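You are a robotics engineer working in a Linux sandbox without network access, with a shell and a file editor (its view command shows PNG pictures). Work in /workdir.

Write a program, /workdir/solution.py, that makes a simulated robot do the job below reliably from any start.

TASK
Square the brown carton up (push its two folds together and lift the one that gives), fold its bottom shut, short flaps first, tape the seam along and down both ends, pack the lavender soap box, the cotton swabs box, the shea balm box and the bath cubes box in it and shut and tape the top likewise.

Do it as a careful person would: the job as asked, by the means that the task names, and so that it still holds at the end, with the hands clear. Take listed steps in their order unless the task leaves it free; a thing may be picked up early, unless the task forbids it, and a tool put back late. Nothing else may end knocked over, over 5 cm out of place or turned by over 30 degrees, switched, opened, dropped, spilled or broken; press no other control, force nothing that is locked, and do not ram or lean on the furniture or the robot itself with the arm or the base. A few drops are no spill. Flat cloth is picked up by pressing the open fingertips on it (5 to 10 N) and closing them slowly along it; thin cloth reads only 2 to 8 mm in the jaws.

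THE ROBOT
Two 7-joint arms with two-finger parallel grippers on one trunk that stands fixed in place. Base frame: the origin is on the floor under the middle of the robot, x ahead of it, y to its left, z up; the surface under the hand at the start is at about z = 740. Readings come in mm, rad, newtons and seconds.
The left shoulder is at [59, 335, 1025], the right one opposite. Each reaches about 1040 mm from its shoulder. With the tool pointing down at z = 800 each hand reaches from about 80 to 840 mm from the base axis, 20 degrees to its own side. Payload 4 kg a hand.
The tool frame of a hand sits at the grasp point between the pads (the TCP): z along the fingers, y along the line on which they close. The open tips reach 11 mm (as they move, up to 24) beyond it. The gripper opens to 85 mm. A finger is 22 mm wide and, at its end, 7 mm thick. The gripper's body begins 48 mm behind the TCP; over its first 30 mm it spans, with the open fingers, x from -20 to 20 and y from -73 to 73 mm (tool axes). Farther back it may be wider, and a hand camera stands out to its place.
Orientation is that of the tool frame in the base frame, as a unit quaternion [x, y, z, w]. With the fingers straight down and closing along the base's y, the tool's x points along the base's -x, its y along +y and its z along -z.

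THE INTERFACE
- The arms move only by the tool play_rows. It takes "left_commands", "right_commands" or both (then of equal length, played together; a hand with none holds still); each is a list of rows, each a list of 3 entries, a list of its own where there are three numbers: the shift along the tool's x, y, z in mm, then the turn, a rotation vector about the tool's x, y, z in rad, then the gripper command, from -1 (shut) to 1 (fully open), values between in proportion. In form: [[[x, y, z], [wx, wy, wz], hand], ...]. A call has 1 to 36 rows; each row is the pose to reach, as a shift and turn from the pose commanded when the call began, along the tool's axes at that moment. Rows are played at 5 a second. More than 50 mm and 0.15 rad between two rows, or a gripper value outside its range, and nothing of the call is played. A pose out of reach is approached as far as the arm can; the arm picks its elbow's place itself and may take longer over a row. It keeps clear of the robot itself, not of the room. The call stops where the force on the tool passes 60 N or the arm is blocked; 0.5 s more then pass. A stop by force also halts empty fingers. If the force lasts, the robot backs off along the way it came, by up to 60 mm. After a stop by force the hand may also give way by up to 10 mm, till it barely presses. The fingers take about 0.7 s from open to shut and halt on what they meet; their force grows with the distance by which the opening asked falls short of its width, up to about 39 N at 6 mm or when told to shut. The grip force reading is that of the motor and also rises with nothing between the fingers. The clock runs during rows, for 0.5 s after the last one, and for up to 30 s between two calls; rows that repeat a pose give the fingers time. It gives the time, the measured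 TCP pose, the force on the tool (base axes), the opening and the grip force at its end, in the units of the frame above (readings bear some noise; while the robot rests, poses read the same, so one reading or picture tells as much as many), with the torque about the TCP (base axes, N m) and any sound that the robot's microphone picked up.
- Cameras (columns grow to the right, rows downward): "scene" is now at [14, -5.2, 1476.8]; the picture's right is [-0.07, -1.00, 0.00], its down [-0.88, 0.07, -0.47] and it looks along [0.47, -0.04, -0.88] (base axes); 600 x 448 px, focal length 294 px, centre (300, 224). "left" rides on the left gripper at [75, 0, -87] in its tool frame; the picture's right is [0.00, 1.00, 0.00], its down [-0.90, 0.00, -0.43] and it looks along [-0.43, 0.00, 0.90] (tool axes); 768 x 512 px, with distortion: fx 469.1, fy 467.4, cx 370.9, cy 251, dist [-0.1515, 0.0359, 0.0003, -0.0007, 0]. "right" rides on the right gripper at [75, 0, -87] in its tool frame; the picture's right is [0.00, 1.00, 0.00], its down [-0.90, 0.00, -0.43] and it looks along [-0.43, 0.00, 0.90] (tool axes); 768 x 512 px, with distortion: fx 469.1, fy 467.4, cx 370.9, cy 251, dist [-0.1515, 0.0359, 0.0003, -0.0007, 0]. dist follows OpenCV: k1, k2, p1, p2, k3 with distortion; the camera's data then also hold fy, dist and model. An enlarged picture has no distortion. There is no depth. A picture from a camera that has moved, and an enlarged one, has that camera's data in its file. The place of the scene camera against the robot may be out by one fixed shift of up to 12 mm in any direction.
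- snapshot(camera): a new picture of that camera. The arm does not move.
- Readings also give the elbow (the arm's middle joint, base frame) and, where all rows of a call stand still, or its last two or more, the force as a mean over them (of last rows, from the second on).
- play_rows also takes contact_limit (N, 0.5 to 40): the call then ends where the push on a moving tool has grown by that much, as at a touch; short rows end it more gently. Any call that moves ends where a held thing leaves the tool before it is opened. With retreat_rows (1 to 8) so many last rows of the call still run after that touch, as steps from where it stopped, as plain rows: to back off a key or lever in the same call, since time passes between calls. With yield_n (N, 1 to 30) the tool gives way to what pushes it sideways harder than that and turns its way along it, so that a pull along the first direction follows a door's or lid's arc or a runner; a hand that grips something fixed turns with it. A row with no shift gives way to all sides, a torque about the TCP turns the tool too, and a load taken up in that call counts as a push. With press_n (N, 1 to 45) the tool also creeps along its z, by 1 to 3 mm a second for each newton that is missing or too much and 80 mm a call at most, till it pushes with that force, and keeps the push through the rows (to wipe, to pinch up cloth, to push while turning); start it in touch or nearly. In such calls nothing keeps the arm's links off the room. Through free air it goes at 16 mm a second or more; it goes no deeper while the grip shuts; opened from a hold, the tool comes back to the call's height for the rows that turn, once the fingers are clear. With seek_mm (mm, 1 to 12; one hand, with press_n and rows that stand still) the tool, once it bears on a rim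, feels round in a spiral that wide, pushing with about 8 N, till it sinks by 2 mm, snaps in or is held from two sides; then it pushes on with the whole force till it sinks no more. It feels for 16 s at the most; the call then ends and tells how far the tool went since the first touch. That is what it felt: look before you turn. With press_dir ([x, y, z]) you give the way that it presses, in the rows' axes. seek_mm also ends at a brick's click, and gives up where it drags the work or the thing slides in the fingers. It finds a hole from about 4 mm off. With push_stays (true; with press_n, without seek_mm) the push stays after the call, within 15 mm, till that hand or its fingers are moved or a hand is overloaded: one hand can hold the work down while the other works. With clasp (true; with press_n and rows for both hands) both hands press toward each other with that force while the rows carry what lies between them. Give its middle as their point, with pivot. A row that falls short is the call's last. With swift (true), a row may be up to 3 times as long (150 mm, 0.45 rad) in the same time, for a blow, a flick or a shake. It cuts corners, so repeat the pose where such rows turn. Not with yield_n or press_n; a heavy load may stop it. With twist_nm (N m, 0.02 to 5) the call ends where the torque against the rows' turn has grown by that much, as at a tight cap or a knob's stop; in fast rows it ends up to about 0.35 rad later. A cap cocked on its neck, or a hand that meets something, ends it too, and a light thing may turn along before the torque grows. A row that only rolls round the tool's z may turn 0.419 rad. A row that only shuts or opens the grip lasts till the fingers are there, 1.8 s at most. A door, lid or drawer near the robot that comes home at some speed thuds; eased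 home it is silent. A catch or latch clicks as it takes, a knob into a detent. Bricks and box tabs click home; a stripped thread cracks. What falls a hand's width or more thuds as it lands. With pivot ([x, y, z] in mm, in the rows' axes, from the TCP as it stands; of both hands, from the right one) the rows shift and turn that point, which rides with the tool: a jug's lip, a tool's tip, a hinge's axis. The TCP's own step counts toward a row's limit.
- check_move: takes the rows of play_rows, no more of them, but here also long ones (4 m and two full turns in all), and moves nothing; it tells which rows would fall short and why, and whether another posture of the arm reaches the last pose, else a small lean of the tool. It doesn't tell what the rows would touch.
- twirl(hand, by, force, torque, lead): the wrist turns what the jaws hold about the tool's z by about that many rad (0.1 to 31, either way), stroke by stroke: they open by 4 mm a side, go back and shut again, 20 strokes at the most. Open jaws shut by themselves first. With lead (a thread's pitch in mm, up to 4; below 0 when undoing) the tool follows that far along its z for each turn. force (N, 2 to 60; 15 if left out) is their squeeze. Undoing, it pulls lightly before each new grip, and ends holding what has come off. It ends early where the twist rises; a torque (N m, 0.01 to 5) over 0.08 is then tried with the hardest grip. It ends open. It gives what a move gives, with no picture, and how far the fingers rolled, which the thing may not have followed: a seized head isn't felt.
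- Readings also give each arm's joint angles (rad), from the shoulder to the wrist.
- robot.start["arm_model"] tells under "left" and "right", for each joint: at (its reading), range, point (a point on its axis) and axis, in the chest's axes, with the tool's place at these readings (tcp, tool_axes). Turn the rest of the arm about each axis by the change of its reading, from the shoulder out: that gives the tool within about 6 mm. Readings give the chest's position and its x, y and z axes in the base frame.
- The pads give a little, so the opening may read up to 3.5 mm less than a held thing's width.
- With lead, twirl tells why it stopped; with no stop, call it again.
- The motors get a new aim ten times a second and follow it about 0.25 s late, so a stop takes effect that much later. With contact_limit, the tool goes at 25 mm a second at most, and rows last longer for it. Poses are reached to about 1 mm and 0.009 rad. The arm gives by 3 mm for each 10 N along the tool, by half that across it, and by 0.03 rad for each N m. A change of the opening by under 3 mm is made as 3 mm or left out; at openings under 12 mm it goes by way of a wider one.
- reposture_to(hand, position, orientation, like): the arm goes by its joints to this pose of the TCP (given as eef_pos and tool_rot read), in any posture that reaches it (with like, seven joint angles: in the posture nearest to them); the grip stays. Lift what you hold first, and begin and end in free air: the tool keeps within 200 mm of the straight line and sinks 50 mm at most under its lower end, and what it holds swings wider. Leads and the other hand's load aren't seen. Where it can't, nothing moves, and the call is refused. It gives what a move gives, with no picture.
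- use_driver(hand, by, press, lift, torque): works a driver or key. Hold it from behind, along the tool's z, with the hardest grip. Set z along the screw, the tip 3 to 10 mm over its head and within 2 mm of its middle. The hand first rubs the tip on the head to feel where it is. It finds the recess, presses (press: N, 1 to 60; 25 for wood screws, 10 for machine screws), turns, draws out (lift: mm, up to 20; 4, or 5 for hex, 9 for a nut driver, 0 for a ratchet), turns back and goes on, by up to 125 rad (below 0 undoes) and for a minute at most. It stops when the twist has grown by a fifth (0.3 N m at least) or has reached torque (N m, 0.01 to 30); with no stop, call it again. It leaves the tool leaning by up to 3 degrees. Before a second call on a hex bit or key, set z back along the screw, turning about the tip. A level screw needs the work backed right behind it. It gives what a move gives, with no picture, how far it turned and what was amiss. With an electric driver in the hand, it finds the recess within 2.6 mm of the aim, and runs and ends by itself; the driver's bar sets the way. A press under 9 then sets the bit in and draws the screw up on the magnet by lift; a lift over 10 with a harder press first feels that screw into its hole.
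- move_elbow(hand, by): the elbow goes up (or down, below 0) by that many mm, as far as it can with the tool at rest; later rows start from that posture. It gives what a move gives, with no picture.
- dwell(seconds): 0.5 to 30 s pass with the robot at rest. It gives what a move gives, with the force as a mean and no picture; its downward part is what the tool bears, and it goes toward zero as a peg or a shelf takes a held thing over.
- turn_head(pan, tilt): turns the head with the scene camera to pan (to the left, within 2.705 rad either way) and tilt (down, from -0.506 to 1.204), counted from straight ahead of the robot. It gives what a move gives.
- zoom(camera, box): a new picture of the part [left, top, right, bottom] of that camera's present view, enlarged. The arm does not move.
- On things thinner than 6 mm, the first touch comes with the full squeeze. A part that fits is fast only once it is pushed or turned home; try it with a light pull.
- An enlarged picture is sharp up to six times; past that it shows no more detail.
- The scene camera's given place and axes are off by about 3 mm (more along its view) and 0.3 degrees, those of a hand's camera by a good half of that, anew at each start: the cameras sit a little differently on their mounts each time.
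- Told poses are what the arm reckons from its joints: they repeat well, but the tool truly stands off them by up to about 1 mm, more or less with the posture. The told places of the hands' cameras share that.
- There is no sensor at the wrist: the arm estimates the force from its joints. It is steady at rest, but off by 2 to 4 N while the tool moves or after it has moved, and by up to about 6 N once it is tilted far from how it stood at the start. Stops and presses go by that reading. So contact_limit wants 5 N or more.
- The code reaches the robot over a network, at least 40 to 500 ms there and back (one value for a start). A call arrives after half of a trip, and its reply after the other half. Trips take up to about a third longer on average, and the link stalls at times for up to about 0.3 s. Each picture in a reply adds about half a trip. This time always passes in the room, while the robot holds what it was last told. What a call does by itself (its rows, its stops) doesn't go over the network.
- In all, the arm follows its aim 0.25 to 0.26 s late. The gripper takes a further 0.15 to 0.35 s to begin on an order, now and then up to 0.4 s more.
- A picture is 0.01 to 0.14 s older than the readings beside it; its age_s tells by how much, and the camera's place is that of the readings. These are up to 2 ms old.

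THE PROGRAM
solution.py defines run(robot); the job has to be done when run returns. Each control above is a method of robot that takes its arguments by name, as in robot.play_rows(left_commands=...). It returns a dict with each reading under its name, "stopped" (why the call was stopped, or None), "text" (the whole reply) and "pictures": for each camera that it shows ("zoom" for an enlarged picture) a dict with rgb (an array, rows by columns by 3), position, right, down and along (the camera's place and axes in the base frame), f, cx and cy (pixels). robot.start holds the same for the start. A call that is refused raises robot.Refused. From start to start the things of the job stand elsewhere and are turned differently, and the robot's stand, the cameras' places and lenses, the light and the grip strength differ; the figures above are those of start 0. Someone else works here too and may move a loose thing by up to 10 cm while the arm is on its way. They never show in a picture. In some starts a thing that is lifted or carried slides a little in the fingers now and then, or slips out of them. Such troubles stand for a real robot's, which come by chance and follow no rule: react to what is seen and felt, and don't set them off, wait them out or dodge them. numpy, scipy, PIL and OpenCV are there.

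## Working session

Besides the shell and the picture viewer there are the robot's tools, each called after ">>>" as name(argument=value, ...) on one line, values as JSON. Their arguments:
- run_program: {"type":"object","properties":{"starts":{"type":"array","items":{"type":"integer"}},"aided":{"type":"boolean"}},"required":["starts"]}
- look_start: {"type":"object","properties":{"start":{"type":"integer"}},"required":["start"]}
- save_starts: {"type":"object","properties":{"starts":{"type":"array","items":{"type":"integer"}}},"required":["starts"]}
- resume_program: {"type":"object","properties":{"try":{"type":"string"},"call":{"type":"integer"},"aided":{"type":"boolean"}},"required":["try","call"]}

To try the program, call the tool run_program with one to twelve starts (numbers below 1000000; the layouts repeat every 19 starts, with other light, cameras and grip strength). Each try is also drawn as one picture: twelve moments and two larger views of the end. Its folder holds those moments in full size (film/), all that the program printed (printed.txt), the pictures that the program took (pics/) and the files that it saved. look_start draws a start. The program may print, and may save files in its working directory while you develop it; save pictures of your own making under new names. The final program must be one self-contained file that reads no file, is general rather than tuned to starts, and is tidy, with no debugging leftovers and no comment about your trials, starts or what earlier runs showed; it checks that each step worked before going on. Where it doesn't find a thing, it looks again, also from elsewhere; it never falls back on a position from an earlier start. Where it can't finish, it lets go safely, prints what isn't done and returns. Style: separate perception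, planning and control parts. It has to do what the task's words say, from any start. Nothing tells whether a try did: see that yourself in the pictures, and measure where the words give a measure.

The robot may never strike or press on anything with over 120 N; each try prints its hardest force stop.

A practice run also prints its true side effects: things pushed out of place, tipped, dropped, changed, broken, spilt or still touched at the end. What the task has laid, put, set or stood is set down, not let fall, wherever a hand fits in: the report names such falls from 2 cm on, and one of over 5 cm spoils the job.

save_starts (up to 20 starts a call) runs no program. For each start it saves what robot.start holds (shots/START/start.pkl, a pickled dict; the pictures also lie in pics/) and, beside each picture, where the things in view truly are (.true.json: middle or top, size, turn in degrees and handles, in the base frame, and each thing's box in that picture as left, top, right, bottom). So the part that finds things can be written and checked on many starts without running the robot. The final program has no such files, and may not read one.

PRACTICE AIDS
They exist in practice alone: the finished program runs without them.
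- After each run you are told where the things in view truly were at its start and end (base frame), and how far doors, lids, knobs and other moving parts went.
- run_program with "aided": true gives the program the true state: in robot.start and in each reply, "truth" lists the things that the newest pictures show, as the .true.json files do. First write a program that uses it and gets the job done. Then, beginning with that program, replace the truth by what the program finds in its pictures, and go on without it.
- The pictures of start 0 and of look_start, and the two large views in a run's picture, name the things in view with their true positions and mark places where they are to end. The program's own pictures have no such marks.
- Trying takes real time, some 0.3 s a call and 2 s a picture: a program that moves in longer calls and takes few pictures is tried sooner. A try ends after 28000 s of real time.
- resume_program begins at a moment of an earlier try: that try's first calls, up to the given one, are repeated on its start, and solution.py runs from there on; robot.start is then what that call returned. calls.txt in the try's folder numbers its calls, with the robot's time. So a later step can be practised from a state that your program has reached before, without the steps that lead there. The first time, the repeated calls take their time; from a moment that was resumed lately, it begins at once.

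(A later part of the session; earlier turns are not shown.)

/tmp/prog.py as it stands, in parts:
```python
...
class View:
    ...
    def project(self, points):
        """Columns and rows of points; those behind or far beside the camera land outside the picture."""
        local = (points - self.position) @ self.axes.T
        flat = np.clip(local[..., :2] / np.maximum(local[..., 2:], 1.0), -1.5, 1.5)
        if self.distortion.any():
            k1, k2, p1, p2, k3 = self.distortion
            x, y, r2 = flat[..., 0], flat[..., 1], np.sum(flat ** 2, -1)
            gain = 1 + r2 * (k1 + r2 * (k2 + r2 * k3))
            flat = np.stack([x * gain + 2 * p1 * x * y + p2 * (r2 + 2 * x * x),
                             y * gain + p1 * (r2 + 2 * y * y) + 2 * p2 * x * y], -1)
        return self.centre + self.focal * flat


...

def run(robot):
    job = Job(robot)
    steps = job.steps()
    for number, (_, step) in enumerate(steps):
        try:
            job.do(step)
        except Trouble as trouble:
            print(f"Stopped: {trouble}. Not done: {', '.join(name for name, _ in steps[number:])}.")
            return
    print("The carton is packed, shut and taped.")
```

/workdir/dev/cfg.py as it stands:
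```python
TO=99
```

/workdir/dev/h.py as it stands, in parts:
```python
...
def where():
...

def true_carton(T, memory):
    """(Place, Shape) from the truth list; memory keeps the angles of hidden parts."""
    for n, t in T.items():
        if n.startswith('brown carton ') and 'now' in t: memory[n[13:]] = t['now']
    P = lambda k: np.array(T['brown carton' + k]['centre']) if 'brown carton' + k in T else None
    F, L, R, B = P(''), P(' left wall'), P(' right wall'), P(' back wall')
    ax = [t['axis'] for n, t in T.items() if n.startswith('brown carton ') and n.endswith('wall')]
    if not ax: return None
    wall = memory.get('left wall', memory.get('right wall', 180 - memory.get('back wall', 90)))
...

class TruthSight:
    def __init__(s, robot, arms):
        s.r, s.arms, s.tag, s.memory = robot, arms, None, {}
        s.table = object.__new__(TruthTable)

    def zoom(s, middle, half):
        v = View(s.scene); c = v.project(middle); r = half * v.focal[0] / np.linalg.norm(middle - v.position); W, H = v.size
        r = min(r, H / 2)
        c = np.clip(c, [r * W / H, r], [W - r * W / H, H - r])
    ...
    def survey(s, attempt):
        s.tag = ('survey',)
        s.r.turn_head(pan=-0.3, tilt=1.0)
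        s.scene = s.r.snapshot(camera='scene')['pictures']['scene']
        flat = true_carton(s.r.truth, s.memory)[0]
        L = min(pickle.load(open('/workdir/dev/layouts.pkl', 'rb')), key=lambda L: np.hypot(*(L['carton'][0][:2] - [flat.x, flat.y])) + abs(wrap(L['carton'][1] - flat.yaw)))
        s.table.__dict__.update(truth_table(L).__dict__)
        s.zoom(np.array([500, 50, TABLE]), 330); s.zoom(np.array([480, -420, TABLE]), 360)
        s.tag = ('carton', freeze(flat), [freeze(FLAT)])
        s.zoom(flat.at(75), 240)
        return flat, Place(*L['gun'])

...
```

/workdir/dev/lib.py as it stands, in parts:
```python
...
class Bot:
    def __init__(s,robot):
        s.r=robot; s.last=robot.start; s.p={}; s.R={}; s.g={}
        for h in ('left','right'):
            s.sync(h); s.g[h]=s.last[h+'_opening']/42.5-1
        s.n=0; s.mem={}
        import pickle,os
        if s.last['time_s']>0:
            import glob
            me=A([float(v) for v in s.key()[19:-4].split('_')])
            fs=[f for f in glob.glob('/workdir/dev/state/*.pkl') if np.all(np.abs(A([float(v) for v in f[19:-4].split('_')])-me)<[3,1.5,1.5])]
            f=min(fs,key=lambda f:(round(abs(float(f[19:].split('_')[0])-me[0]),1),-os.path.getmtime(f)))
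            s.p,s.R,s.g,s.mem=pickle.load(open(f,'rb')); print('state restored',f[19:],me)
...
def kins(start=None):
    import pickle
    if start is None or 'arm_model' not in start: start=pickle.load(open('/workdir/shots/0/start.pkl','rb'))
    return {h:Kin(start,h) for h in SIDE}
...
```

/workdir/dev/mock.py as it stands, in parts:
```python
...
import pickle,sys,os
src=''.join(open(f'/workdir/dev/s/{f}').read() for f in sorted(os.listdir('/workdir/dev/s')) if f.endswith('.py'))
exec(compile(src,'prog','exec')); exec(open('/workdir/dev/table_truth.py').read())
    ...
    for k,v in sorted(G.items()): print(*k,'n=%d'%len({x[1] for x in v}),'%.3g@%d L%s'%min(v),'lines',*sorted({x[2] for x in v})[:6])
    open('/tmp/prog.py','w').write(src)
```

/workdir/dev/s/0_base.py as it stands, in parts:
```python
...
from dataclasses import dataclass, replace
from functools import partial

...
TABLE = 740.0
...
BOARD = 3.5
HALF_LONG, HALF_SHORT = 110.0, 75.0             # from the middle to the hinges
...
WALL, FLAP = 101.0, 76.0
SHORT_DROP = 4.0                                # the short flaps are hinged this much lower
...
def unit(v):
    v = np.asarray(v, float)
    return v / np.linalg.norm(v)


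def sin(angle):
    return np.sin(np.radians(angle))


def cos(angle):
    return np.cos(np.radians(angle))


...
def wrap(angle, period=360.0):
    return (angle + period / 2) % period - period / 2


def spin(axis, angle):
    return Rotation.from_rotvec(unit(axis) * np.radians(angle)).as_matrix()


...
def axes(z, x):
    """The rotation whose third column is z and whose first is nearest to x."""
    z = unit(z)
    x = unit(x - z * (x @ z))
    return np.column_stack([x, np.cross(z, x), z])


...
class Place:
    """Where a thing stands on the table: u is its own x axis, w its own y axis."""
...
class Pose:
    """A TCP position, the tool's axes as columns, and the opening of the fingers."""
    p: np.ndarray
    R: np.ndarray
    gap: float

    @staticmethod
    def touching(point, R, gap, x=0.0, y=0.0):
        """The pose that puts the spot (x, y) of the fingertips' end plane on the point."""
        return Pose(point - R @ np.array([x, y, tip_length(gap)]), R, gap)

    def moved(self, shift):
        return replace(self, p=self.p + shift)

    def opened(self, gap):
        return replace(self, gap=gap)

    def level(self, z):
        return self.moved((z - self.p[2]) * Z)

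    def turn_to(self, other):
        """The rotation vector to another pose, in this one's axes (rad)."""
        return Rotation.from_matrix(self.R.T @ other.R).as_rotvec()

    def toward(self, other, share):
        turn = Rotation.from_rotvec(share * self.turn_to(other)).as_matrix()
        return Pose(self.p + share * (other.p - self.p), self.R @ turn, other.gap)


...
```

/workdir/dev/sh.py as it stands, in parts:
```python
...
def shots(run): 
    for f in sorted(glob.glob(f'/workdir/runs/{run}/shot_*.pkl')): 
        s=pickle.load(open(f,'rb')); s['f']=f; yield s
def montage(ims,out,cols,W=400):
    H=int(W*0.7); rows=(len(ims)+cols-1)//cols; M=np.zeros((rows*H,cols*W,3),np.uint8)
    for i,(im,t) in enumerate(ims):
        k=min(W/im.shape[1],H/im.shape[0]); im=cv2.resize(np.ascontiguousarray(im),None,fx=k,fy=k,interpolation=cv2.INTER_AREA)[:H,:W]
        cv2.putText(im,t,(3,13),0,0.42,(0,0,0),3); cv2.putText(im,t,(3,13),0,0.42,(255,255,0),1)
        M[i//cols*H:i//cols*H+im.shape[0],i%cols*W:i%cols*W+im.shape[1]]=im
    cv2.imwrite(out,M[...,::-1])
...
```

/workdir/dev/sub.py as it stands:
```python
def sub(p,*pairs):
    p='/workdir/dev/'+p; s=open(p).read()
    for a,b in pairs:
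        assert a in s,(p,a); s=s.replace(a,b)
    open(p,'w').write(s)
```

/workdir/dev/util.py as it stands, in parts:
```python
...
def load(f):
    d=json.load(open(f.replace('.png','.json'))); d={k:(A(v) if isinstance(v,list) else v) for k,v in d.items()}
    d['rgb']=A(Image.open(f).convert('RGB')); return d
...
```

View /workdir/v/a.png

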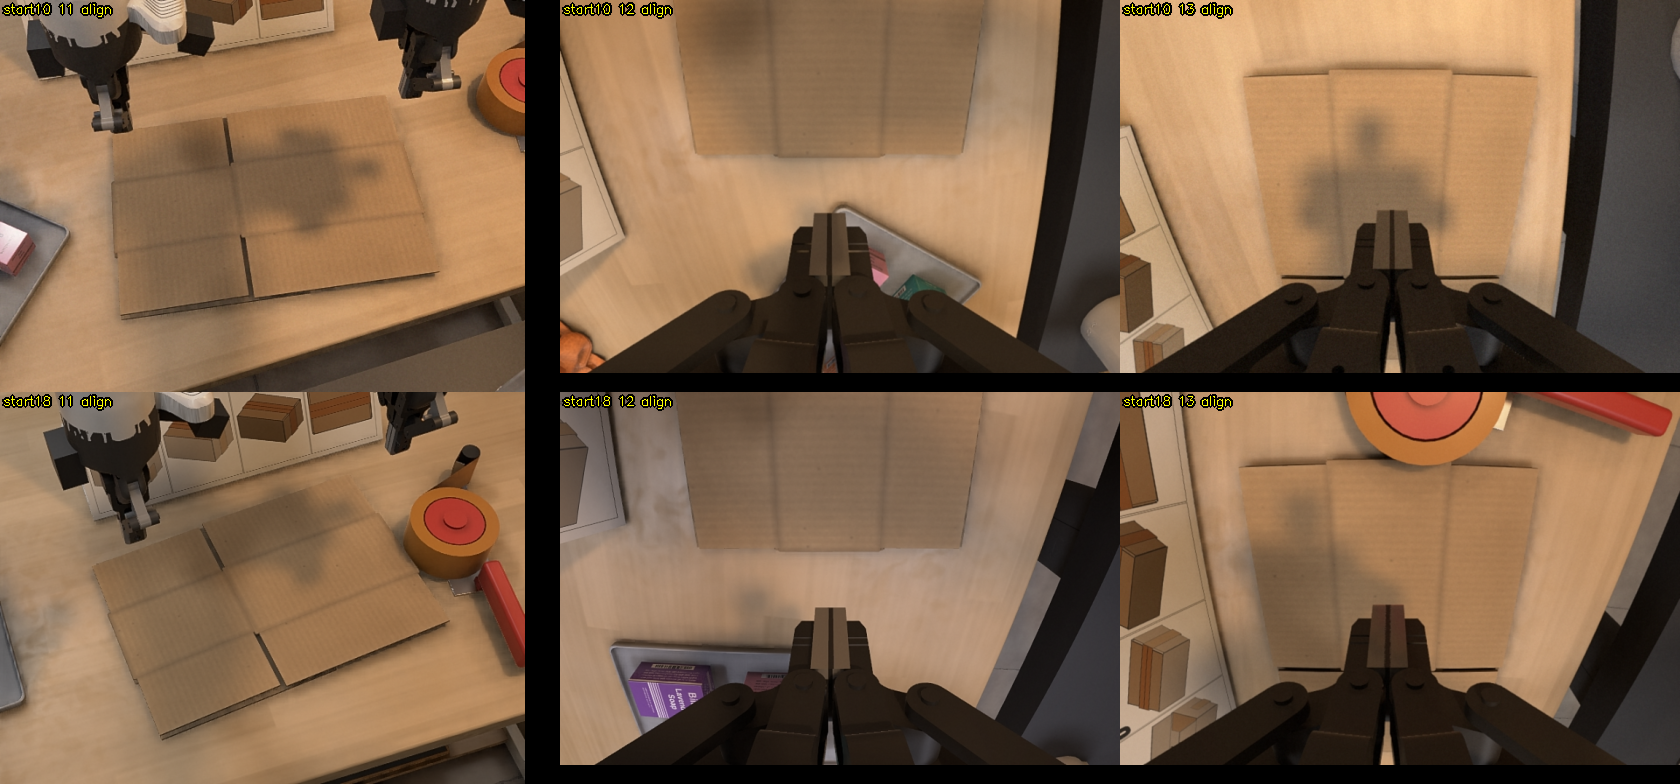

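```bash
cd /workdir; cat > dev/s/1_a_view.py <<'E'


# ======================================================================================
# Perception: models of the things are fitted to the edges and colours of pictures
# ======================================================================================

def rise(x, start, end):
    return np.clip((x - start) / (end - start), 0, 1)


def smooth(image, sigma):
    return cv2.GaussianBlur(image, (0, 0), sigma)


class View:
    """A picture with its camera. The camera may be corrected by a shift; balls hide parts of the picture."""

    # Hue, how far it may be off, and the saturations at which the colour sets in and is sure.
    COLOURS = {
        "kraft": (30, 14, 0.12, 0.25), "red": (3, 13, 0.42, 0.55), "orange": (24, 13, 0.52, 0.66),
        "purple": (280, 50, 0.08, 0.2), "teal": (168, 45, 0.08, 0.2), "pink": (352, 24, 0.12, 0.22),
    }

    def __init__(self, picture, shift=np.zeros(3), balls=()):
        self.rgb = np.asarray(picture["rgb"], np.float32)[..., :3]
        self.position = np.array(picture["position"], float) + shift
        self.axes = np.array([picture[name] for name in ("right", "down", "along")], float)
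        self.focal = np.array([picture["f"], picture.get("fy", picture["f"])], float)
        self.centre = np.array([picture["cx"], picture["cy"]], float) - 0.5
        self.distortion = np.array(picture.get("dist", np.zeros(5)), float)
        self.size = np.array(self.rgb.shape[1::-1])
        self.clear = np.zeros(self.rgb.shape[:2], np.float32)
        self.clear[3:-3, 3:-3] = 1
        self._maps = {}
        for middle, radius in balls:
            self.hide_ball(middle, radius)

    def project(self, points):
        """Columns and rows of points; those behind or far beside the camera land outside the picture."""
        local = (points - self.position) @ self.axes.T
        flat = np.clip(local[..., :2] / np.maximum(local[..., 2:], 1.0), -1.5, 1.5)
        if self.distortion.any():
            k1, k2, p1, p2, k3 = self.distortion
            x, y = flat[..., 0], flat[..., 1]
            r2 = x * x + y * y
            gain = 1 + r2 * (k1 + r2 * (k2 + r2 * k3))
            flat = np.stack([x * gain + 2 * p1 * x * y + p2 * (r2 + 2 * x * x),
                             y * gain + p1 * (r2 + 2 * y * y) + 2 * p2 * x * y], -1)
        return self.centre + self.focal * flat

    def scale(self, point):
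        """Pixels for each mm at a point."""
        return self.focal[0] / max(30.0, (point - self.position) @ self.axes[2])

    def hide(self, points):
        """Leave the hull of these points out of all fits."""
        cv2.fillConvexPoly(self.clear, cv2.convexHull(np.int32(self.project(points))), 0)

    def hide_ball(self, middle, radius):
        ray = middle - self.position
        if ray @ self.axes[2] > radius:
            across = axes(ray, self.axes[0])
            self.hide(middle + radius * np.array([spin(Z, angle)[:, 0] for angle in range(0, 360, 30)]) @ across.T)

    def _edges(self):
        """How distinct the edge at each pixel is (0 to 1), times the cosine and sine of twice its direction."""
        red, green, blue = np.log(smooth(self.rgb, 0.8) + 12).transpose(2, 0, 1)
        channels = np.dstack([(red + green + blue) / 3, smooth(red - green, 0.7), smooth(blue - green, 0.7)])
        dx, dy = (cv2.Sobel(channels, cv2.CV_32F, *order, scale=1 / 8) for order in ((1, 0), (0, 1)))
        turned = np.dstack([np.sum(dy * dy - dx * dx, -1), -2 * np.sum(dx * dy, -1)])
        strength = np.sqrt(np.linalg.norm(turned, axis=-1))
        around = smooth(strength, 3.5)
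        peak = cv2.dilate(strength, np.ones((5, 5)))
        grain = max(0.004, 2 * np.median(strength))
        distinct = np.maximum(strength - 0.8 * around, 0) / (np.maximum(peak - 0.8 * around, 0) + grain)
        return turned * (distinct / (strength ** 2 + 1e-12))[..., None]

    def _colour(self, name):
        """How well each pixel has the colour (0 to 1)."""
        hue, saturation, value = cv2.split(cv2.cvtColor(smooth(self.rgb, 1.0) / 255, cv2.COLOR_RGB2HSV))
        if name == "black":
            return rise(value, 0.36, 0.24)
        if name in ("grey", "paper"):
            wood = np.median(saturation[self._colour("kraft") > 0.9])
            return rise(saturation / wood, *((0.65, 0.45) if name == "grey" else (0.85, 0.65))) * rise(value, 0.2, 0.3)
        middle, spread, faint, sure = self.COLOURS[name]
        return rise(np.abs(wrap(hue - middle)), spread, 0.7 * spread) * rise(saturation, faint, sure) * rise(value, 0.08, 0.16)

    def _map(self, name, blur):
        """Edges or a colour, blurred by about so many pixels; the last channel tells where the picture is clear."""
        level = int(np.clip(np.round(2 * np.log2(max(blur, 0.5))), -2, 10))
        if name not in self._maps:
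            found = self._edges() if name == "edges" else self._colour(name)[..., None]
            self._maps[name] = np.float32(np.dstack([found * self.clear[..., None], self.clear]))
        if (name, level) not in self._maps:
            image = smooth(self._maps[name], 2 ** (level / 2))
            if name == "edges":
                image[..., :2] *= np.hypot(1, 2 ** (level / 2) / 1.6)
                image[..., :2] /= np.maximum(1, np.linalg.norm(image[..., :2], axis=-1, keepdims=True))
            self._maps[name, level] = image
        return self._maps[name, level]

    def sample(self, name, points, blur=0.0):
        """A map at rows of points."""
        return cv2.remap(self._map(name, blur), np.float32(self.project(points)), None, cv2.INTER_LINEAR)

    def edge_match(self, points, ahead, blur):
        """How well an edge runs from each point toward the one ahead (-1 to 1), and whether the point is clear."""
        step = self.project(ahead) - self.project(points)
        x, y = step[..., 0], step[..., 1]
        found = self.sample("edges", points, blur)
        return (found[..., 0] * (x * x - y * y) + found[..., 1] * 2 * x * y) / (x * x + y * y + 1e-9), found[..., 2]


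@dataclass(frozen=True, eq=False)
class Slab:
    """A cuboid: a corner, its axes as columns, and its size along them."""
    corner: np.ndarray
    axes: np.ndarray
    size: tuple

    def at(self, shares):
        return self.corner + (np.array(shares, float) * self.size) @ self.axes.T

    def placed(self, origin, frame):
        return Slab(origin + frame @ self.corner, frame @ self.axes, self.size)

    def corners(self):
        return self.at(list(itertools.product((0, 1), repeat=3)))

    def sides(self):
        """The twelve edges, as pairs of corners in shares of the size."""
        return [(a, b) for a, b in itertools.combinations(itertools.product((0, 1), repeat=3), 2)
                if np.abs(np.subtract(a, b)).sum() == 1]

    def spots(self, step):
        """Points on all faces, clear of the edges."""
        counts = np.maximum(1, np.round(np.array(self.size) / step))
        shares = [(np.arange(count) + 0.5) / count for count in counts]
        faces = [itertools.product(*shares[:i], (0, 1), *shares[i + 1:]) for i in range(3)]
        return self.at([share for face in faces for share in face])

    def hides(self, eye, points):
        start = (eye - self.corner) @ self.axes
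        way = (points - eye) @ self.axes + 1e-9
        low, high = (0.3 - start) / way, (np.array(self.size) - 0.3 - start) / way
        enter, leave = np.minimum(low, high).max(-1), np.maximum(low, high).min(-1)
        return (enter < leave) & (enter < 1) & (leave > 0)


def line(a, b, step):
    """Edge points from a to b, each with a point 1 mm further on."""
    count = int(np.linalg.norm(b - a) / step + 0.5)
    points = a + ((np.arange(count) + 0.5) / max(count, 1))[:, None] * (b - a)
    return np.stack([points, points + unit(b - a)], 1)


def circle(middle, radius, step):
    """Edge points round a level circle."""
    angles = np.linspace(0, 2 * np.pi, int(2 * np.pi * radius / step), endpoint=False)[:, None] + [0, 1 / radius]
    return middle + radius * np.stack([np.cos(angles), np.sin(angles), 0 * angles], -1)


@dataclass(frozen=True, eq=False)
class Model:
    """A thing in its own frame: points on its edges, coloured spots, and the slabs that may hide them."""
    edges: np.ndarray
    spots: dict
    slabs: list

    def seen_from(self, eye, screens=()):
        def seen(points):
            hidden = np.zeros(len(points), bool)
            for slab in [*self.slabs, *screens]:
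                hidden |= slab.hides(eye, points)
            return ~hidden
        return Model(self.edges[seen(self.edges[:, 0])], {name: spots[seen(spots)] for name, spots in self.spots.items()}, [])


@dataclass(frozen=True, eq=False)
class Fit:
    """Three numbers that place a model, the evidence for it, and how well its visible edges and spots match (0 to 1)."""
    values: np.ndarray
    score: float
    edges: float
    colour: float
    seen: float

    @property
    def place(self):
        return Place(*map(float, self.values))


def on_table(values):
    """Origins and frames for rows of (x, y, yaw)."""
    return np.c_[values[:, :2], np.full(len(values), TABLE)], Rotation.from_rotvec(np.radians(values[:, 2:]) * Z).as_matrix()


class Fitter:
    """Searches for the three numbers that put a model on its picture; `placing` makes origins and frames of them."""

    EDGE_BAR, COLOUR_BAR = 0.2, 0.5     # what a visible point has to match to count in favour
    FINEST = 0.3

    def __init__(self, views, placing=on_table, screens=()):
        self.views, self.placing, self.screens = views, placing, screens

    def _visible(self, model, values):
        (origin,), (frame,) = self.placing(values[None])
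        screens = [slab.placed(-frame.T @ origin, frame.T) for slab in self.screens]
        return [model.seen_from(frame.T @ (view.position - origin), screens) for view in self.views]

    def _sums(self, parts, values, step):
        """For each row of values: the summed match and count of the edge points, then of the spots."""
        origins, frames = self.placing(values)
        origins, frames, thin = origins[:, None], frames.transpose(0, 2, 1), int(np.clip(step / 3, 1, 3))
        sums = np.zeros((4, len(values)))
        for view, part in zip(self.views, parts):
            blur = 0.5 * step * view.scale(origins.mean((0, 1)))
            if len(part.edges):
                points, ahead = (part.edges[::thin, i] @ frames + origins for i in (0, 1))
                sums[:2] += thin * np.sum(view.edge_match(points, ahead, blur), -1)
            for name, spots in part.spots.items():
                if len(spots):
                    sums[2:] += view.sample(name, spots @ frames + origins, blur).sum(1).T
        return sums

    def _best(self, parts, values, step, count=1):
        """The best rows of values that are not each other's neighbours."""
        sums = np.hstack([self._sums(parts, values[i:i + 1500], step) for i in range(0, len(values), 1500)])
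        scores = sums[0] - self.EDGE_BAR * sums[1] + sums[2] - self.COLOUR_BAR * sums[3]
        fits = []
        for _ in range(count):
            i = scores.argmax()
            fits.append(Fit(values[i], scores[i], sums[0, i] / (sums[1, i] + 1), sums[2, i] / (sums[3, i] + 0.01), sums[1, i]))
            scores = np.where(np.linalg.norm(values - values[i], axis=1) < 2.5 * step, -np.inf, scores)
        return fits

    def rate(self, model, values, step=FINEST):
        values = np.array(values, float)
        return self._best(self._visible(model, values), values[None], step)[0]

    def refine(self, model, values, steps, finest=FINEST):
        """Climb from the values with ever shorter steps; the first of the steps is in mm."""
        values, steps = np.array(values, float), np.array(steps, float)
        around = np.array(list(itertools.product((0, -1, 1), repeat=3)))
        parts = self._visible(model, values)
        while True:
            for _ in range(4):
                fit, = self._best(parts, values + around * steps, steps[0])
                values, before = fit.values, values
                if np.array_equal(values, before):
                    break
            if steps[0] <= finest:
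                return self.rate(model, values, finest)
            steps /= 2

    def search(self, model, values, spans, steps, tries=5):
        """The best fit within the spans on either side of the values."""
        values, steps = np.array(values, float), np.array(steps, float)
        ranges = [step * np.arange(-round(span / step), round(span / step) + 1) for span, step in zip(spans, steps)]
        starts = []
        for turns in np.array_split(ranges[2], 1 + int(np.ptp(ranges[2]) / 45)):
            grid = values + np.array(list(itertools.product(*ranges[:2], turns)))
            starts += self._best(self._visible(model, grid.mean(0)), grid, steps[0], tries)
        starts = [fit.values for fit in sorted(starts, key=lambda fit: -fit.score)[:tries]] + [values]
        best = max((self.refine(model, start, steps / 2, finest=1.3) for start in starts), key=lambda fit: fit.score)
        return self.refine(model, best.values, steps / steps[0])
E
cat > dev/s/1_b_models.py <<'E'


FLAP_INSET = 3.5        # a flap is this much shorter than its wall at each side


@lru_cache(maxsize=256)
def carton_model(shape):
    """Four walls round an axis, with a flap at each end."""
    if shape.stand in ("tube", "lying"):
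        side = 2 * HALF_SHORT * (cos(shape.wall) * X + sin(shape.wall) * Z)
        first, axis = -HALF_LONG * X + BOARD * Z, -Y
        ends = ((90.0 * (shape.stand == "lying"),) * 3, (0.0, 0.0, 0.0))
    else:
        side = 2 * HALF_SHORT * Y
        first, axis = -HALF_LONG * X - side / 2 + (shape.rim - WALL / 2) * Z, Z
        ends = ((90.0 * (shape.stand == "upright"),) * 3, shape.flaps)
    corners = [first, first + 2 * HALF_LONG * X, first + 2 * HALF_LONG * X + side, first + side]
    slabs, edges = [], []

    def add(slab, skipped):
        slabs.append(slab)
        edges.extend(line(*slab.at(pair), 12) for pair in slab.sides() if not (pair[0][1] == pair[1][1] in skipped))

    for i, (a, b) in enumerate(zip(corners, corners[1:] + corners[:1])):
        along, length = unit(b - a), np.linalg.norm(b - a)
        out, half = np.cross(along, axis), WALL / 2 - SHORT_DROP * (i % 2)
        angles = [flaps[(0, 2, 1, 2)[i]] for flaps in ends]
        add(Slab(a - half * axis, np.column_stack([along, axis, out]), (length, 2 * half, BOARD)),
            [end for end in (0, 1) if angles[end] < 15])
        for up, angle in zip((-axis, axis), angles):
            frame = np.column_stack([along, cos(angle) * up - sin(angle) * out, cos(angle) * out + sin(angle) * up])
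            add(Slab(a + half * up + FLAP_INSET * along, frame, (length - 2 * FLAP_INSET, FLAP, BOARD)),
                [0] * (angle < 15) + [1] * (angle > 88))
    return Model(np.concatenate(edges), {}, slabs)
E
python3 - <<'E'
exec(open('dev/sub.py').read())
sub('s/0_base.py',('from functools import partial','from functools import lru_cache, partial'))
E
cat > dev/p.py <<'E'
"""offline perception helpers"""
import os,sys,pickle,glob,time
os.environ['OMP_NUM_THREADS']=os.environ['OPENBLAS_NUM_THREADS']='1'
src=''.join(open(f'/workdir/dev/s/{f}').read() for f in sorted(os.listdir('/workdir/dev/s')) if f.endswith('.py'))
open('/tmp/prog.py','w').write(src); exec(compile(src,'/tmp/prog.py','exec'))
_h=open('/workdir/dev/h.py').read(); exec(_h[_h.index('def true_carton'):_h.index('class TruthSight')]); exec(_h[_h.index('KINDS = '):_h.index('def run(')])
sys.path.insert(0,'/workdir/dev'); from sh import shots,montage
cv2.setNumThreads(1); np.set_printoptions(precision=1,suppress=True,linewidth=200)
LAY=pickle.load(open('/workdir/dev/layouts.pkl','rb')); START=pickle.load(open('/workdir/shots/0/start.pkl','rb'))
def V(p): return np.array([p.x,p.y,p.yaw])
def draw(view,model,origin,frame,k=1,col=(0,255,0),im=None):
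    if im is None: im=cv2.resize(np.uint8(view.rgb),None,fx=k,fy=k,interpolation=cv2.INTER_CUBIC)
    m=model.seen_from(frame.T@(view.position-origin))
    for p in (view.project(m.edges[:,0]@frame.T+origin)+.5)*k-.5: cv2.circle(im,tuple(np.int32(np.round(p*8))),8,col,-1,cv2.LINE_AA,3)
    for n,s in m.spots.items():
        for p in (view.project(s@frame.T+origin)+.5)*k-.5: cv2.circle(im,tuple(np.int32(np.round(p*8))),10,(0,0,255),-1,cv2.LINE_AA,3)
    return im
E
cat > /tmp/t.py <<'E'
exec(open('/workdir/dev/p.py').read())
ims=[]
for run,ns in (('056_start18',(12,13,8)),):
  mem={}
  for s in shots(run):
    t=true_carton(s['truth'],mem) if s['camera']=='scene' else t
    if s['n'] in (12,13) or (s['tag'][0]=='carton' and s['n']<100 and len(ims)<6 and s['n'] not in (20,21,22,23)):
        v=View(s['picture']); t0=time.time(); m=carton_model(t[1])
        f=Fitter([v]).search(m,V(t[0])+[15,-20,4],(60,60,12),(10,10,4)); print(s['n'],t[1],f.values-V(t[0]),round(f.score),round(f.edges,2),round(f.seen),round(time.time()-t0,1))
        im=draw(v,m,f.place.at(),f.place.frame); 
        if len(ims)==0: im=np.uint8(np.linalg.norm(v._edges(),axis=-1)[...,None]*[255,255,255])
        ims.append((im,str(s['n'])))
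montage(ims,'/workdir/v/a.png',3,600)
E
python3 /tmp/t.py
```

```text
9 Shape(stand='tube', wall=2.0, flaps=(0.0, 0.0, 0.0)) [-6.8  2.8  0.1] 58 0.4 286 0.3
12 Shape(stand='tube', wall=2.0, flaps=(0.0, 0.0, 0.0)) [0.  2.8 0.4] 18 0.47 64 0.3
13 Shape(stand='tube', wall=2.0, flaps=(0.0, 0.0, 0.0)) [ 2.8 -1.2  0. ] 12 0.25 236 0.2
19 Shape(stand='tube', wall=2.0, flaps=(0.0, 0.0, 0.0)) [-7.2  1.2  0. ] 45 0.37 256 0.2
36 Shape(stand='tube', wall=87.5, flaps=(0.0, 0.0, 0.0)) [-7.2  1.5 -0.6] 46 0.33 353 0.2
48 Shape(stand='inverted', wall=90.0, flaps=(0.7, 0.0, 0.0)) [-5.2  1.8 -1.8] 36 0.32 297 0.2
```

View /workdir/v/a.png

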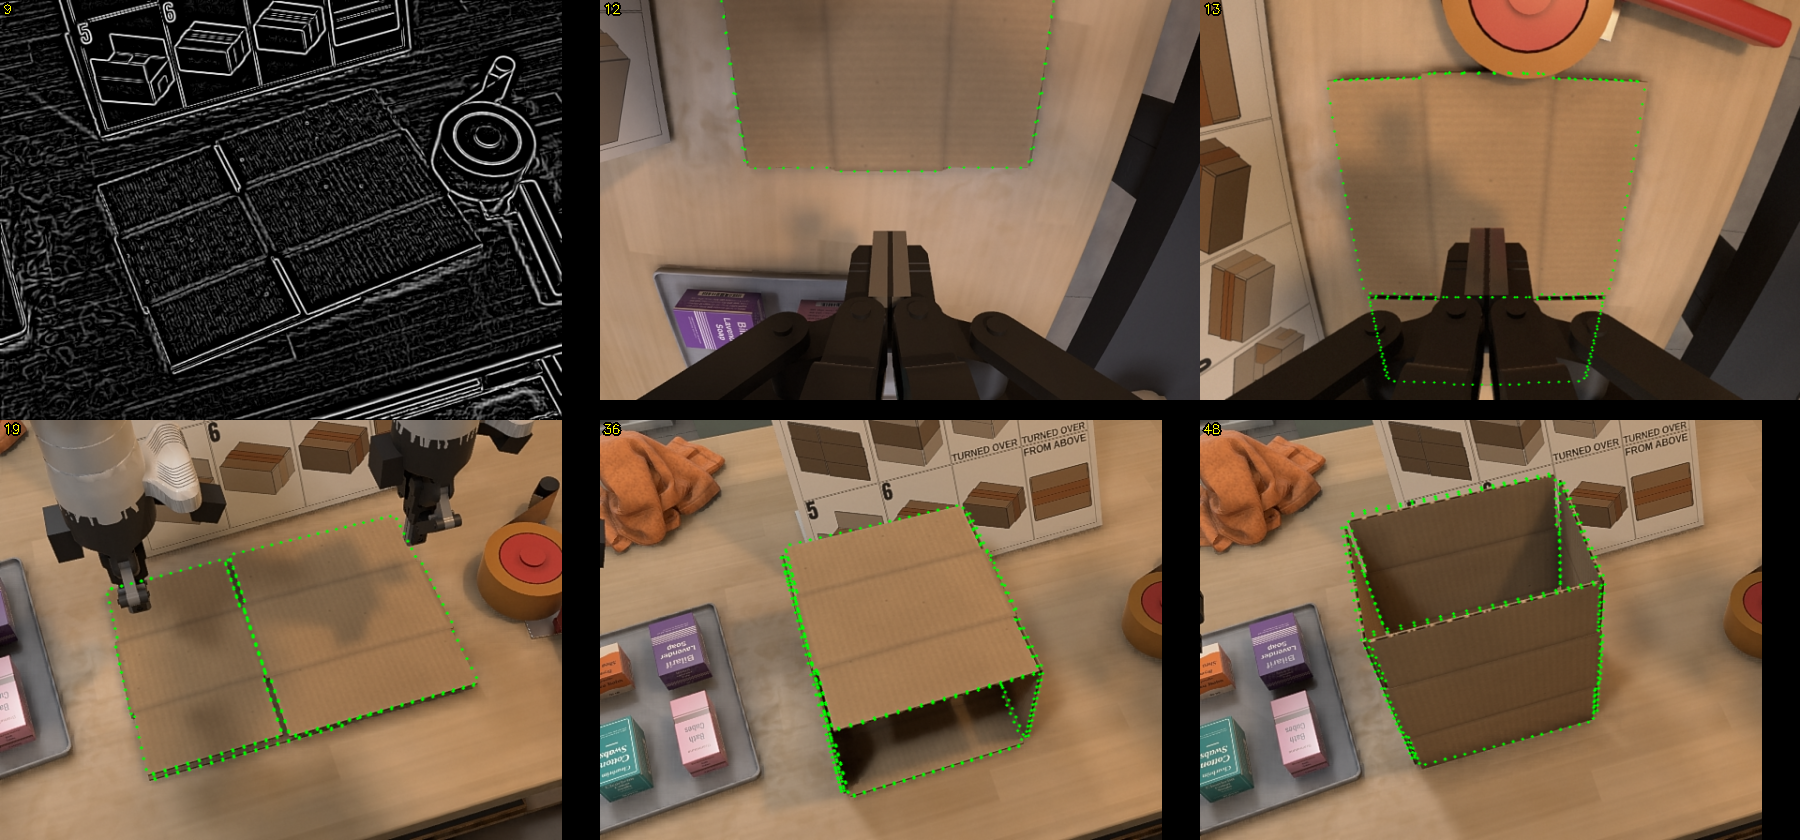

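```bash
cd /workdir; ls; ls dev dev/s; wc -l dev/s/*.py; cat dev/s/0_base.py
```

```text
__pycache__
dev
last.sh
lg.sh
lgs.sh
mk.sh
mk2.sh
mont.py
pics
runs
shots
solution.py
start0
v
dev:
cfg.py
cl.py
e1.py
e10.py
e11.py
e12.py
e13.py
e14.py
e15.py
e16.py
e17.py
e18.py
e19.py
e2.py
e20.py
e3.py
e4.py
e5.py
e6.py
e7.py
e8.py
e9.py
fl.py
h.py
k.py
lay.py
layouts.pkl
lays.py
lib.py
mock.py
p.py
s
s_old
sh.py
short.py
sq.py
state
sub.py
t.py
t2.py
t3.py
table_truth.py
tp.py
util.py
vee.py
x1.py

dev/s:
0_base.py
1_a_view.py
1_b_models.py
2_plan.py
3_control.py
4_job.py
  325 dev/s/0_base.py
  268 dev/s/1_a_view.py
   34 dev/s/1_b_models.py
  352 dev/s/2_plan.py
  228 dev/s/3_control.py
  511 dev/s/4_job.py
 1718 total
"""Square a flat carton up, shut and tape its bottom, pack four boxes, shut and tape its top.

The file has five parts: geometry, perception, planning, control and the job itself.
Lengths are in mm and angles in degrees unless a name says otherwise; places are in the base frame.
"""
import itertools
import re
from contextlib import suppress
from dataclasses import dataclass, replace
from functools import lru_cache, partial

import cv2
import numpy as np
from scipy import ndimage, optimize
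from scipy.spatial.transform import Rotation

# ======================================================================================
# Geometry
# ======================================================================================

X, Y, Z = np.eye(3)
TABLE = 740.0
HANDS = ("left", "right")

# The carton. Heights count from the table it stands on.
BOARD = 3.5
HALF_LONG, HALF_SHORT = 110.0, 75.0             # from the middle to the hinges
OUT_LONG, OUT_SHORT = HALF_LONG + BOARD, HALF_SHORT + BOARD
WALL, FLAP = 101.0, 76.0
SHORT_DROP = 4.0                                # the short flaps are hinged this much lower
RIM_INVERTED = FLAP + WALL                      # the upper hinges while it stands on its top flaps
RIM_UPRIGHT = BOARD + WALL                      # and while it stands on its taped bottom
FLOOR = 2 * BOARD
FLAT_LEFT, FLAT_RIGHT = -HALF_LONG, HALF_LONG + 2 * HALF_SHORT
FLAT_HALF = WALL / 2 + FLAP

# The tape gun in its own frame: x to the nose, z up as it lies, origin in its middle plane.
GUN_PLANE = 29.0
GUN_GRIP = np.array([-45.0, -16.5, 5.0])
GUN_ROLLER = np.array([142.5, -48.5, 0.0])
GUN_HUB = np.array([38.0, 10.5, 0.0])
GUN_BUTT = np.array([-150.0, -16.5, 0.0])
ROLLER_RADIUS, ROLL_RADIUS, HANDLE_WIDTH = 12.0, 53.5, 22.0

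# The goods: width, length and height.
GOODS = {
    "lavender soap box": (56.0, 85.0, 34.0),
    "cotton swabs box": (50.0, 80.0, 40.0),
    "shea balm box": (48.0, 48.0, 40.0),
    "bath cubes box": (42.0, 90.0, 36.0),
}
TRAY_FLOOR = 4.0

# The hand.
FULL_GAP = 85.0
PAD_HALF, PAD_THICK = 11.0, 6.5
ARM_RADIUS = 48.0
HAND_CAMERA = np.array([75.0, 0.0, -87.0])


class Trouble(Exception):
    """A step did not work."""


def unit(v):
    v = np.asarray(v, float)
    return v / np.linalg.norm(v)


def sin(angle):
    return np.sin(np.radians(angle))


def cos(angle):
    return np.cos(np.radians(angle))


def ramp(x, start, end):
    """0 at start, 1 at end, and level beyond them."""
    return float(np.clip((x - start) / (end - start), 0, 1))


def wrap(angle, period=360.0):
    return (angle + period / 2) % period - period / 2


def spin(axis, angle):
    return Rotation.from_rotvec(unit(axis) * np.radians(angle)).as_matrix()


def spin_between(a, b):
    """The least rotation that takes one unit vector to another."""
    normal = np.cross(a, b)
    if np.linalg.norm(normal) < 1e-9:
        return np.eye(3)
    return spin(normal, np.degrees(np.arctan2(np.linalg.norm(normal), a @ b)))


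def line_distance(points, a, b):
    share = np.clip(np.sum((points - a) * (b - a), -1) / np.sum((b - a) ** 2, -1), 0, 1)
    return np.linalg.norm(points - a - share[..., None] * (b - a), axis=-1)


def axes(z, x):
    """The rotation whose third column is z and whose first is nearest to x."""
    z = unit(z)
    x = unit(x - z * (x @ z))
    return np.column_stack([x, np.cross(z, x), z])


def leaning(out, tilt, camera):
    """A hand that points down, its wrist leaning toward `out`, with its camera toward `camera`."""
    return spin(np.cross(Z, out), tilt) @ axes(-Z, camera)


def tip_length(gap):
    """How far the fingertips reach beyond the TCP at this opening."""
    return 11 + 13.5 * np.sqrt(max(0.0, 1 - (gap / FULL_GAP) ** 2))


@dataclass(frozen=True)
class Place:
    """Where a thing stands on the table: u is its own x axis, w its own y axis."""
    x: float
    y: float
    yaw: float

    @property
    def u(self):
        return np.array([cos(self.yaw), sin(self.yaw), 0.0])

    @property
    def w(self):
        return np.cross(Z, self.u)

    @property
    def frame(self):
        return np.column_stack([self.u, self.w, Z])

    def at(self, u=0.0, w=0.0, height=0.0):
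        return np.array([self.x, self.y, TABLE + height]) + u * self.u + w * self.w

    def shifted(self, u=0.0, w=0.0, turn=0.0):
        return Place(*self.at(u, w)[:2], self.yaw + turn)

    def toward(self, other, share):
        return Place(self.x + share * (other.x - self.x), self.y + share * (other.y - self.y),
                     self.yaw + share * wrap(other.yaw - self.yaw))

    def distance(self, other):
        return float(np.hypot(self.x - other.x, self.y - other.y))

    def near(self, other, distance, angle):
        return self.distance(other) <= distance and abs(wrap(self.yaw - other.yaw)) <= angle


@dataclass(frozen=True)
class Shape:
    """How the carton is folded. Its Place is under its middle, or as a tube under the middle of its lowest wall."""
    stand: str                          # "tube", "inverted", "lying" or "upright"
    wall: float = 90.0                  # the angle between the end walls and the long walls
    flaps: tuple = (0.0, 0.0, 0.0)      # how far the near long, the far long and the short flaps on top are folded in

    @property
    def rim(self):
        return RIM_INVERTED if self.stand == "inverted" else RIM_UPRIGHT

    def folded(self):
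        return replace(self, flaps=(45.0, 45.0, 87.0))

    def shut(self):
        return replace(self, flaps=(90.0, 90.0, 90.0))

    def folding_stages(self):
        return [replace(self, flaps=flaps) for flaps in ((0, 0, 0), (0, 0, 45), (45, 0, 87), (45, 45, 87))]


FLAT, TUBE = Shape("tube", 2.0), Shape("tube", 86.0)
HALF_OPEN = [Shape("tube", angle) for angle in (16.0, 32.0, 50.0, 68.0)]
INVERTED, LYING, UPRIGHT = Shape("inverted"), Shape("lying"), Shape("upright")


@dataclass(frozen=True)
class Box:
    """One of the goods as it stands: size is along its u, along its w and upward; base is its height over the table."""
    name: str
    place: Place
    size: tuple
    base: float

    def within(self, carton):
        u, w, _ = np.abs(carton.frame.T @ (self.place.at() - carton.at()))
        return u < HALF_LONG and w < HALF_SHORT and self.base + self.size[2] < RIM_UPRIGHT - SHORT_DROP


@dataclass(frozen=True, eq=False)
class Pose:
    """A TCP position, the tool's axes as columns, and the opening of the fingers."""
    p: np.ndarray
    R: np.ndarray
    gap: float

    @staticmethod
    def touching(point, R, gap, x=0.0, y=0.0):
        """The pose that puts the spot (x, y) of the fingertips' end plane on the point."""
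        return Pose(point - R @ np.array([x, y, tip_length(gap)]), R, gap)

    def moved(self, shift):
        return replace(self, p=self.p + shift)

    def opened(self, gap):
        return replace(self, gap=gap)

    def level(self, z):
        return self.moved((z - self.p[2]) * Z)

    def turn_to(self, other):
        """The rotation vector to another pose, in this one's axes (rad)."""
        return Rotation.from_matrix(self.R.T @ other.R).as_rotvec()

    def toward(self, other, share):
        turn = Rotation.from_rotvec(share * self.turn_to(other)).as_matrix()
        return Pose(self.p + share * (other.p - self.p), self.R @ turn, other.gap)


class ArmModel:
    """The kinematics of one arm, from the model that the robot tells."""

    def __init__(self, start, hand):
        told = start["arm_model"][hand]
        origin, chest = np.array(start["chest position"]), np.array(start["chest axes"]).T
        self.side = 1 if hand == "left" else -1
        self.zero = np.array(told["at"])
        self.low, self.high = np.array(told["range"]).T
        self.points = np.array(told["point"]) @ chest.T + origin
        self.joint_axes = np.array([unit(a) for a in told["axis"]]) @ chest.T
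        self.tcp = chest @ np.array(told["tcp"]) + origin
        self.tool = Rotation.from_matrix(chest @ np.array(told["tool_axes"]).T).as_matrix()
        self.shoulder, elbow, wrist = self.points[[1, 3, 5]]
        self.upper, self.fore = np.linalg.norm(elbow - self.shoulder), np.linalg.norm(wrist - elbow)
        self.hand = np.linalg.norm(self.tcp - wrist)

    def forward(self, q):
        """The TCP, the tool's axes, and a point and the axis of each joint."""
        R, t, points, joint_axes = np.eye(3), np.zeros(3), [], []
        turns = Rotation.from_rotvec(self.joint_axes * (q - self.zero)[:, None]).as_matrix()
        for point, axis, turn in zip(self.points, self.joint_axes, turns):
            points.append(R @ point + t)
            joint_axes.append(R @ axis)
            t, R = t + R @ (point - turn @ point), R @ turn
        return R @ self.tcp + t, R @ self.tool, np.array(points), np.array(joint_axes)

    def follow(self, q, pose, limited=True):
        """The joints after the least motion from q toward the pose, and whether they get there."""
        for _ in range(20):
            p, R, points, joint_axes = self.forward(q)
            error = np.r_[(pose.p - p) / 300, Rotation.from_matrix(pose.R @ R.T).as_rotvec()]
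            if np.linalg.norm(error) < 1e-3:
                return q, True
            J = np.vstack([np.cross(joint_axes, p - points).T / 300, joint_axes.T])
            dq = J.T @ np.linalg.solve(J @ J.T + 1e-3 * np.eye(6), error)
            q = q + dq * min(1.0, 0.4 / np.abs(dq).max())
            if limited:
                q = np.clip(q, self.low, self.high)
        return q, False

    def elbows(self, wrists, swivels):
        """The elbow for each wrist point and each swivel from straight up toward the arm's own side."""
        line = wrists - self.shoulder
        span = np.linalg.norm(line, axis=-1, keepdims=True)
        line = line / span
        span = np.clip(span, abs(self.upper - self.fore) + 1, self.upper + self.fore - 1)
        up = Z - line * line[..., 2:]
        up /= np.linalg.norm(up, axis=-1, keepdims=True)
        out = self.side * np.cross(up, line)
        along = (self.upper ** 2 + span ** 2 - self.fore ** 2) / (2 * span)
        radius = np.sqrt(self.upper ** 2 - along ** 2)
        swing = cos(swivels)[:, None] * up[..., None, :] + sin(swivels)[:, None] * out[..., None, :]
        return (self.shoulder + along * line)[..., None, :] + radius[..., None] * swing

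    def swivel(self, points):
        """The elbow's swivel, from the points of the joints."""
        up, out, down = self.elbows(points[5], np.array([0.0, 90.0, 180.0]))
        middle = (up + down) / 2
        return np.degrees(np.arctan2((points[3] - middle) @ (out - middle), (points[3] - middle) @ (up - middle)))

    def margin(self, q, avoid=()):
        """How far a posture is from the joints' limits, a straight wrist, an awkward elbow and some balls (rad)."""
        points = self.forward(q)[2]
        limits = np.minimum(q - self.low, self.high - q) + 0.08 * (np.arange(7) == 3)
        elbow = min(q[1] - 0.1, np.radians(self.swivel(points) + 4), (points[3, 2] - TABLE - 170) / 150)
        room = [(line_distance(point, points[3], points[5]) - ARM_RADIUS - radius) / 150 for point, radius in avoid]
        return min(limits.min(), q[5] - 0.15, elbow, *room)

    def margins_along(self, q, poses, avoid=()):
        """The margin at each pose as the arm follows them from q; -1 from where it falls short."""
        result = np.full(len(poses), -1.0)
        for i, pose in enumerate(poses):
            q, reached = self.follow(q, pose)
            if not reached:
                break
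            result[i] = self.margin(q, avoid)
        return result

    def usual(self, pose):
        """A posture for the pose with the elbow up and out and the wrist unwound."""
        q = np.array([-0.6, 0.55, -1.1, 1.5, 0.5, 1.4, 0.0])
        return self.follow(q, pose)[0]

    def swung(self, q, pose):
        """The postures that the elbow can swing to with the tool at rest, as (swivel, joints)."""
        found = []
        for way in (1, -1):
            now = q
            for _ in range(24):
                p, _, points, joint_axes = self.forward(now)
                free = np.linalg.svd(np.vstack([np.cross(joint_axes, p - points).T / 300, joint_axes.T]))[2][-1]
                gain = self.swivel(self.forward(now + 0.01 * free)[2]) - self.swivel(points)
                now, reached = self.follow(now + 0.2 * way * np.sign(gain) * free, pose)
                swivel = self.swivel(self.forward(now)[2])
                if not reached or (swivel > 100 if way > 0 else swivel < 5):
                    break
                if swivel >= 5:
                    found.append((swivel, now))
        return found
```

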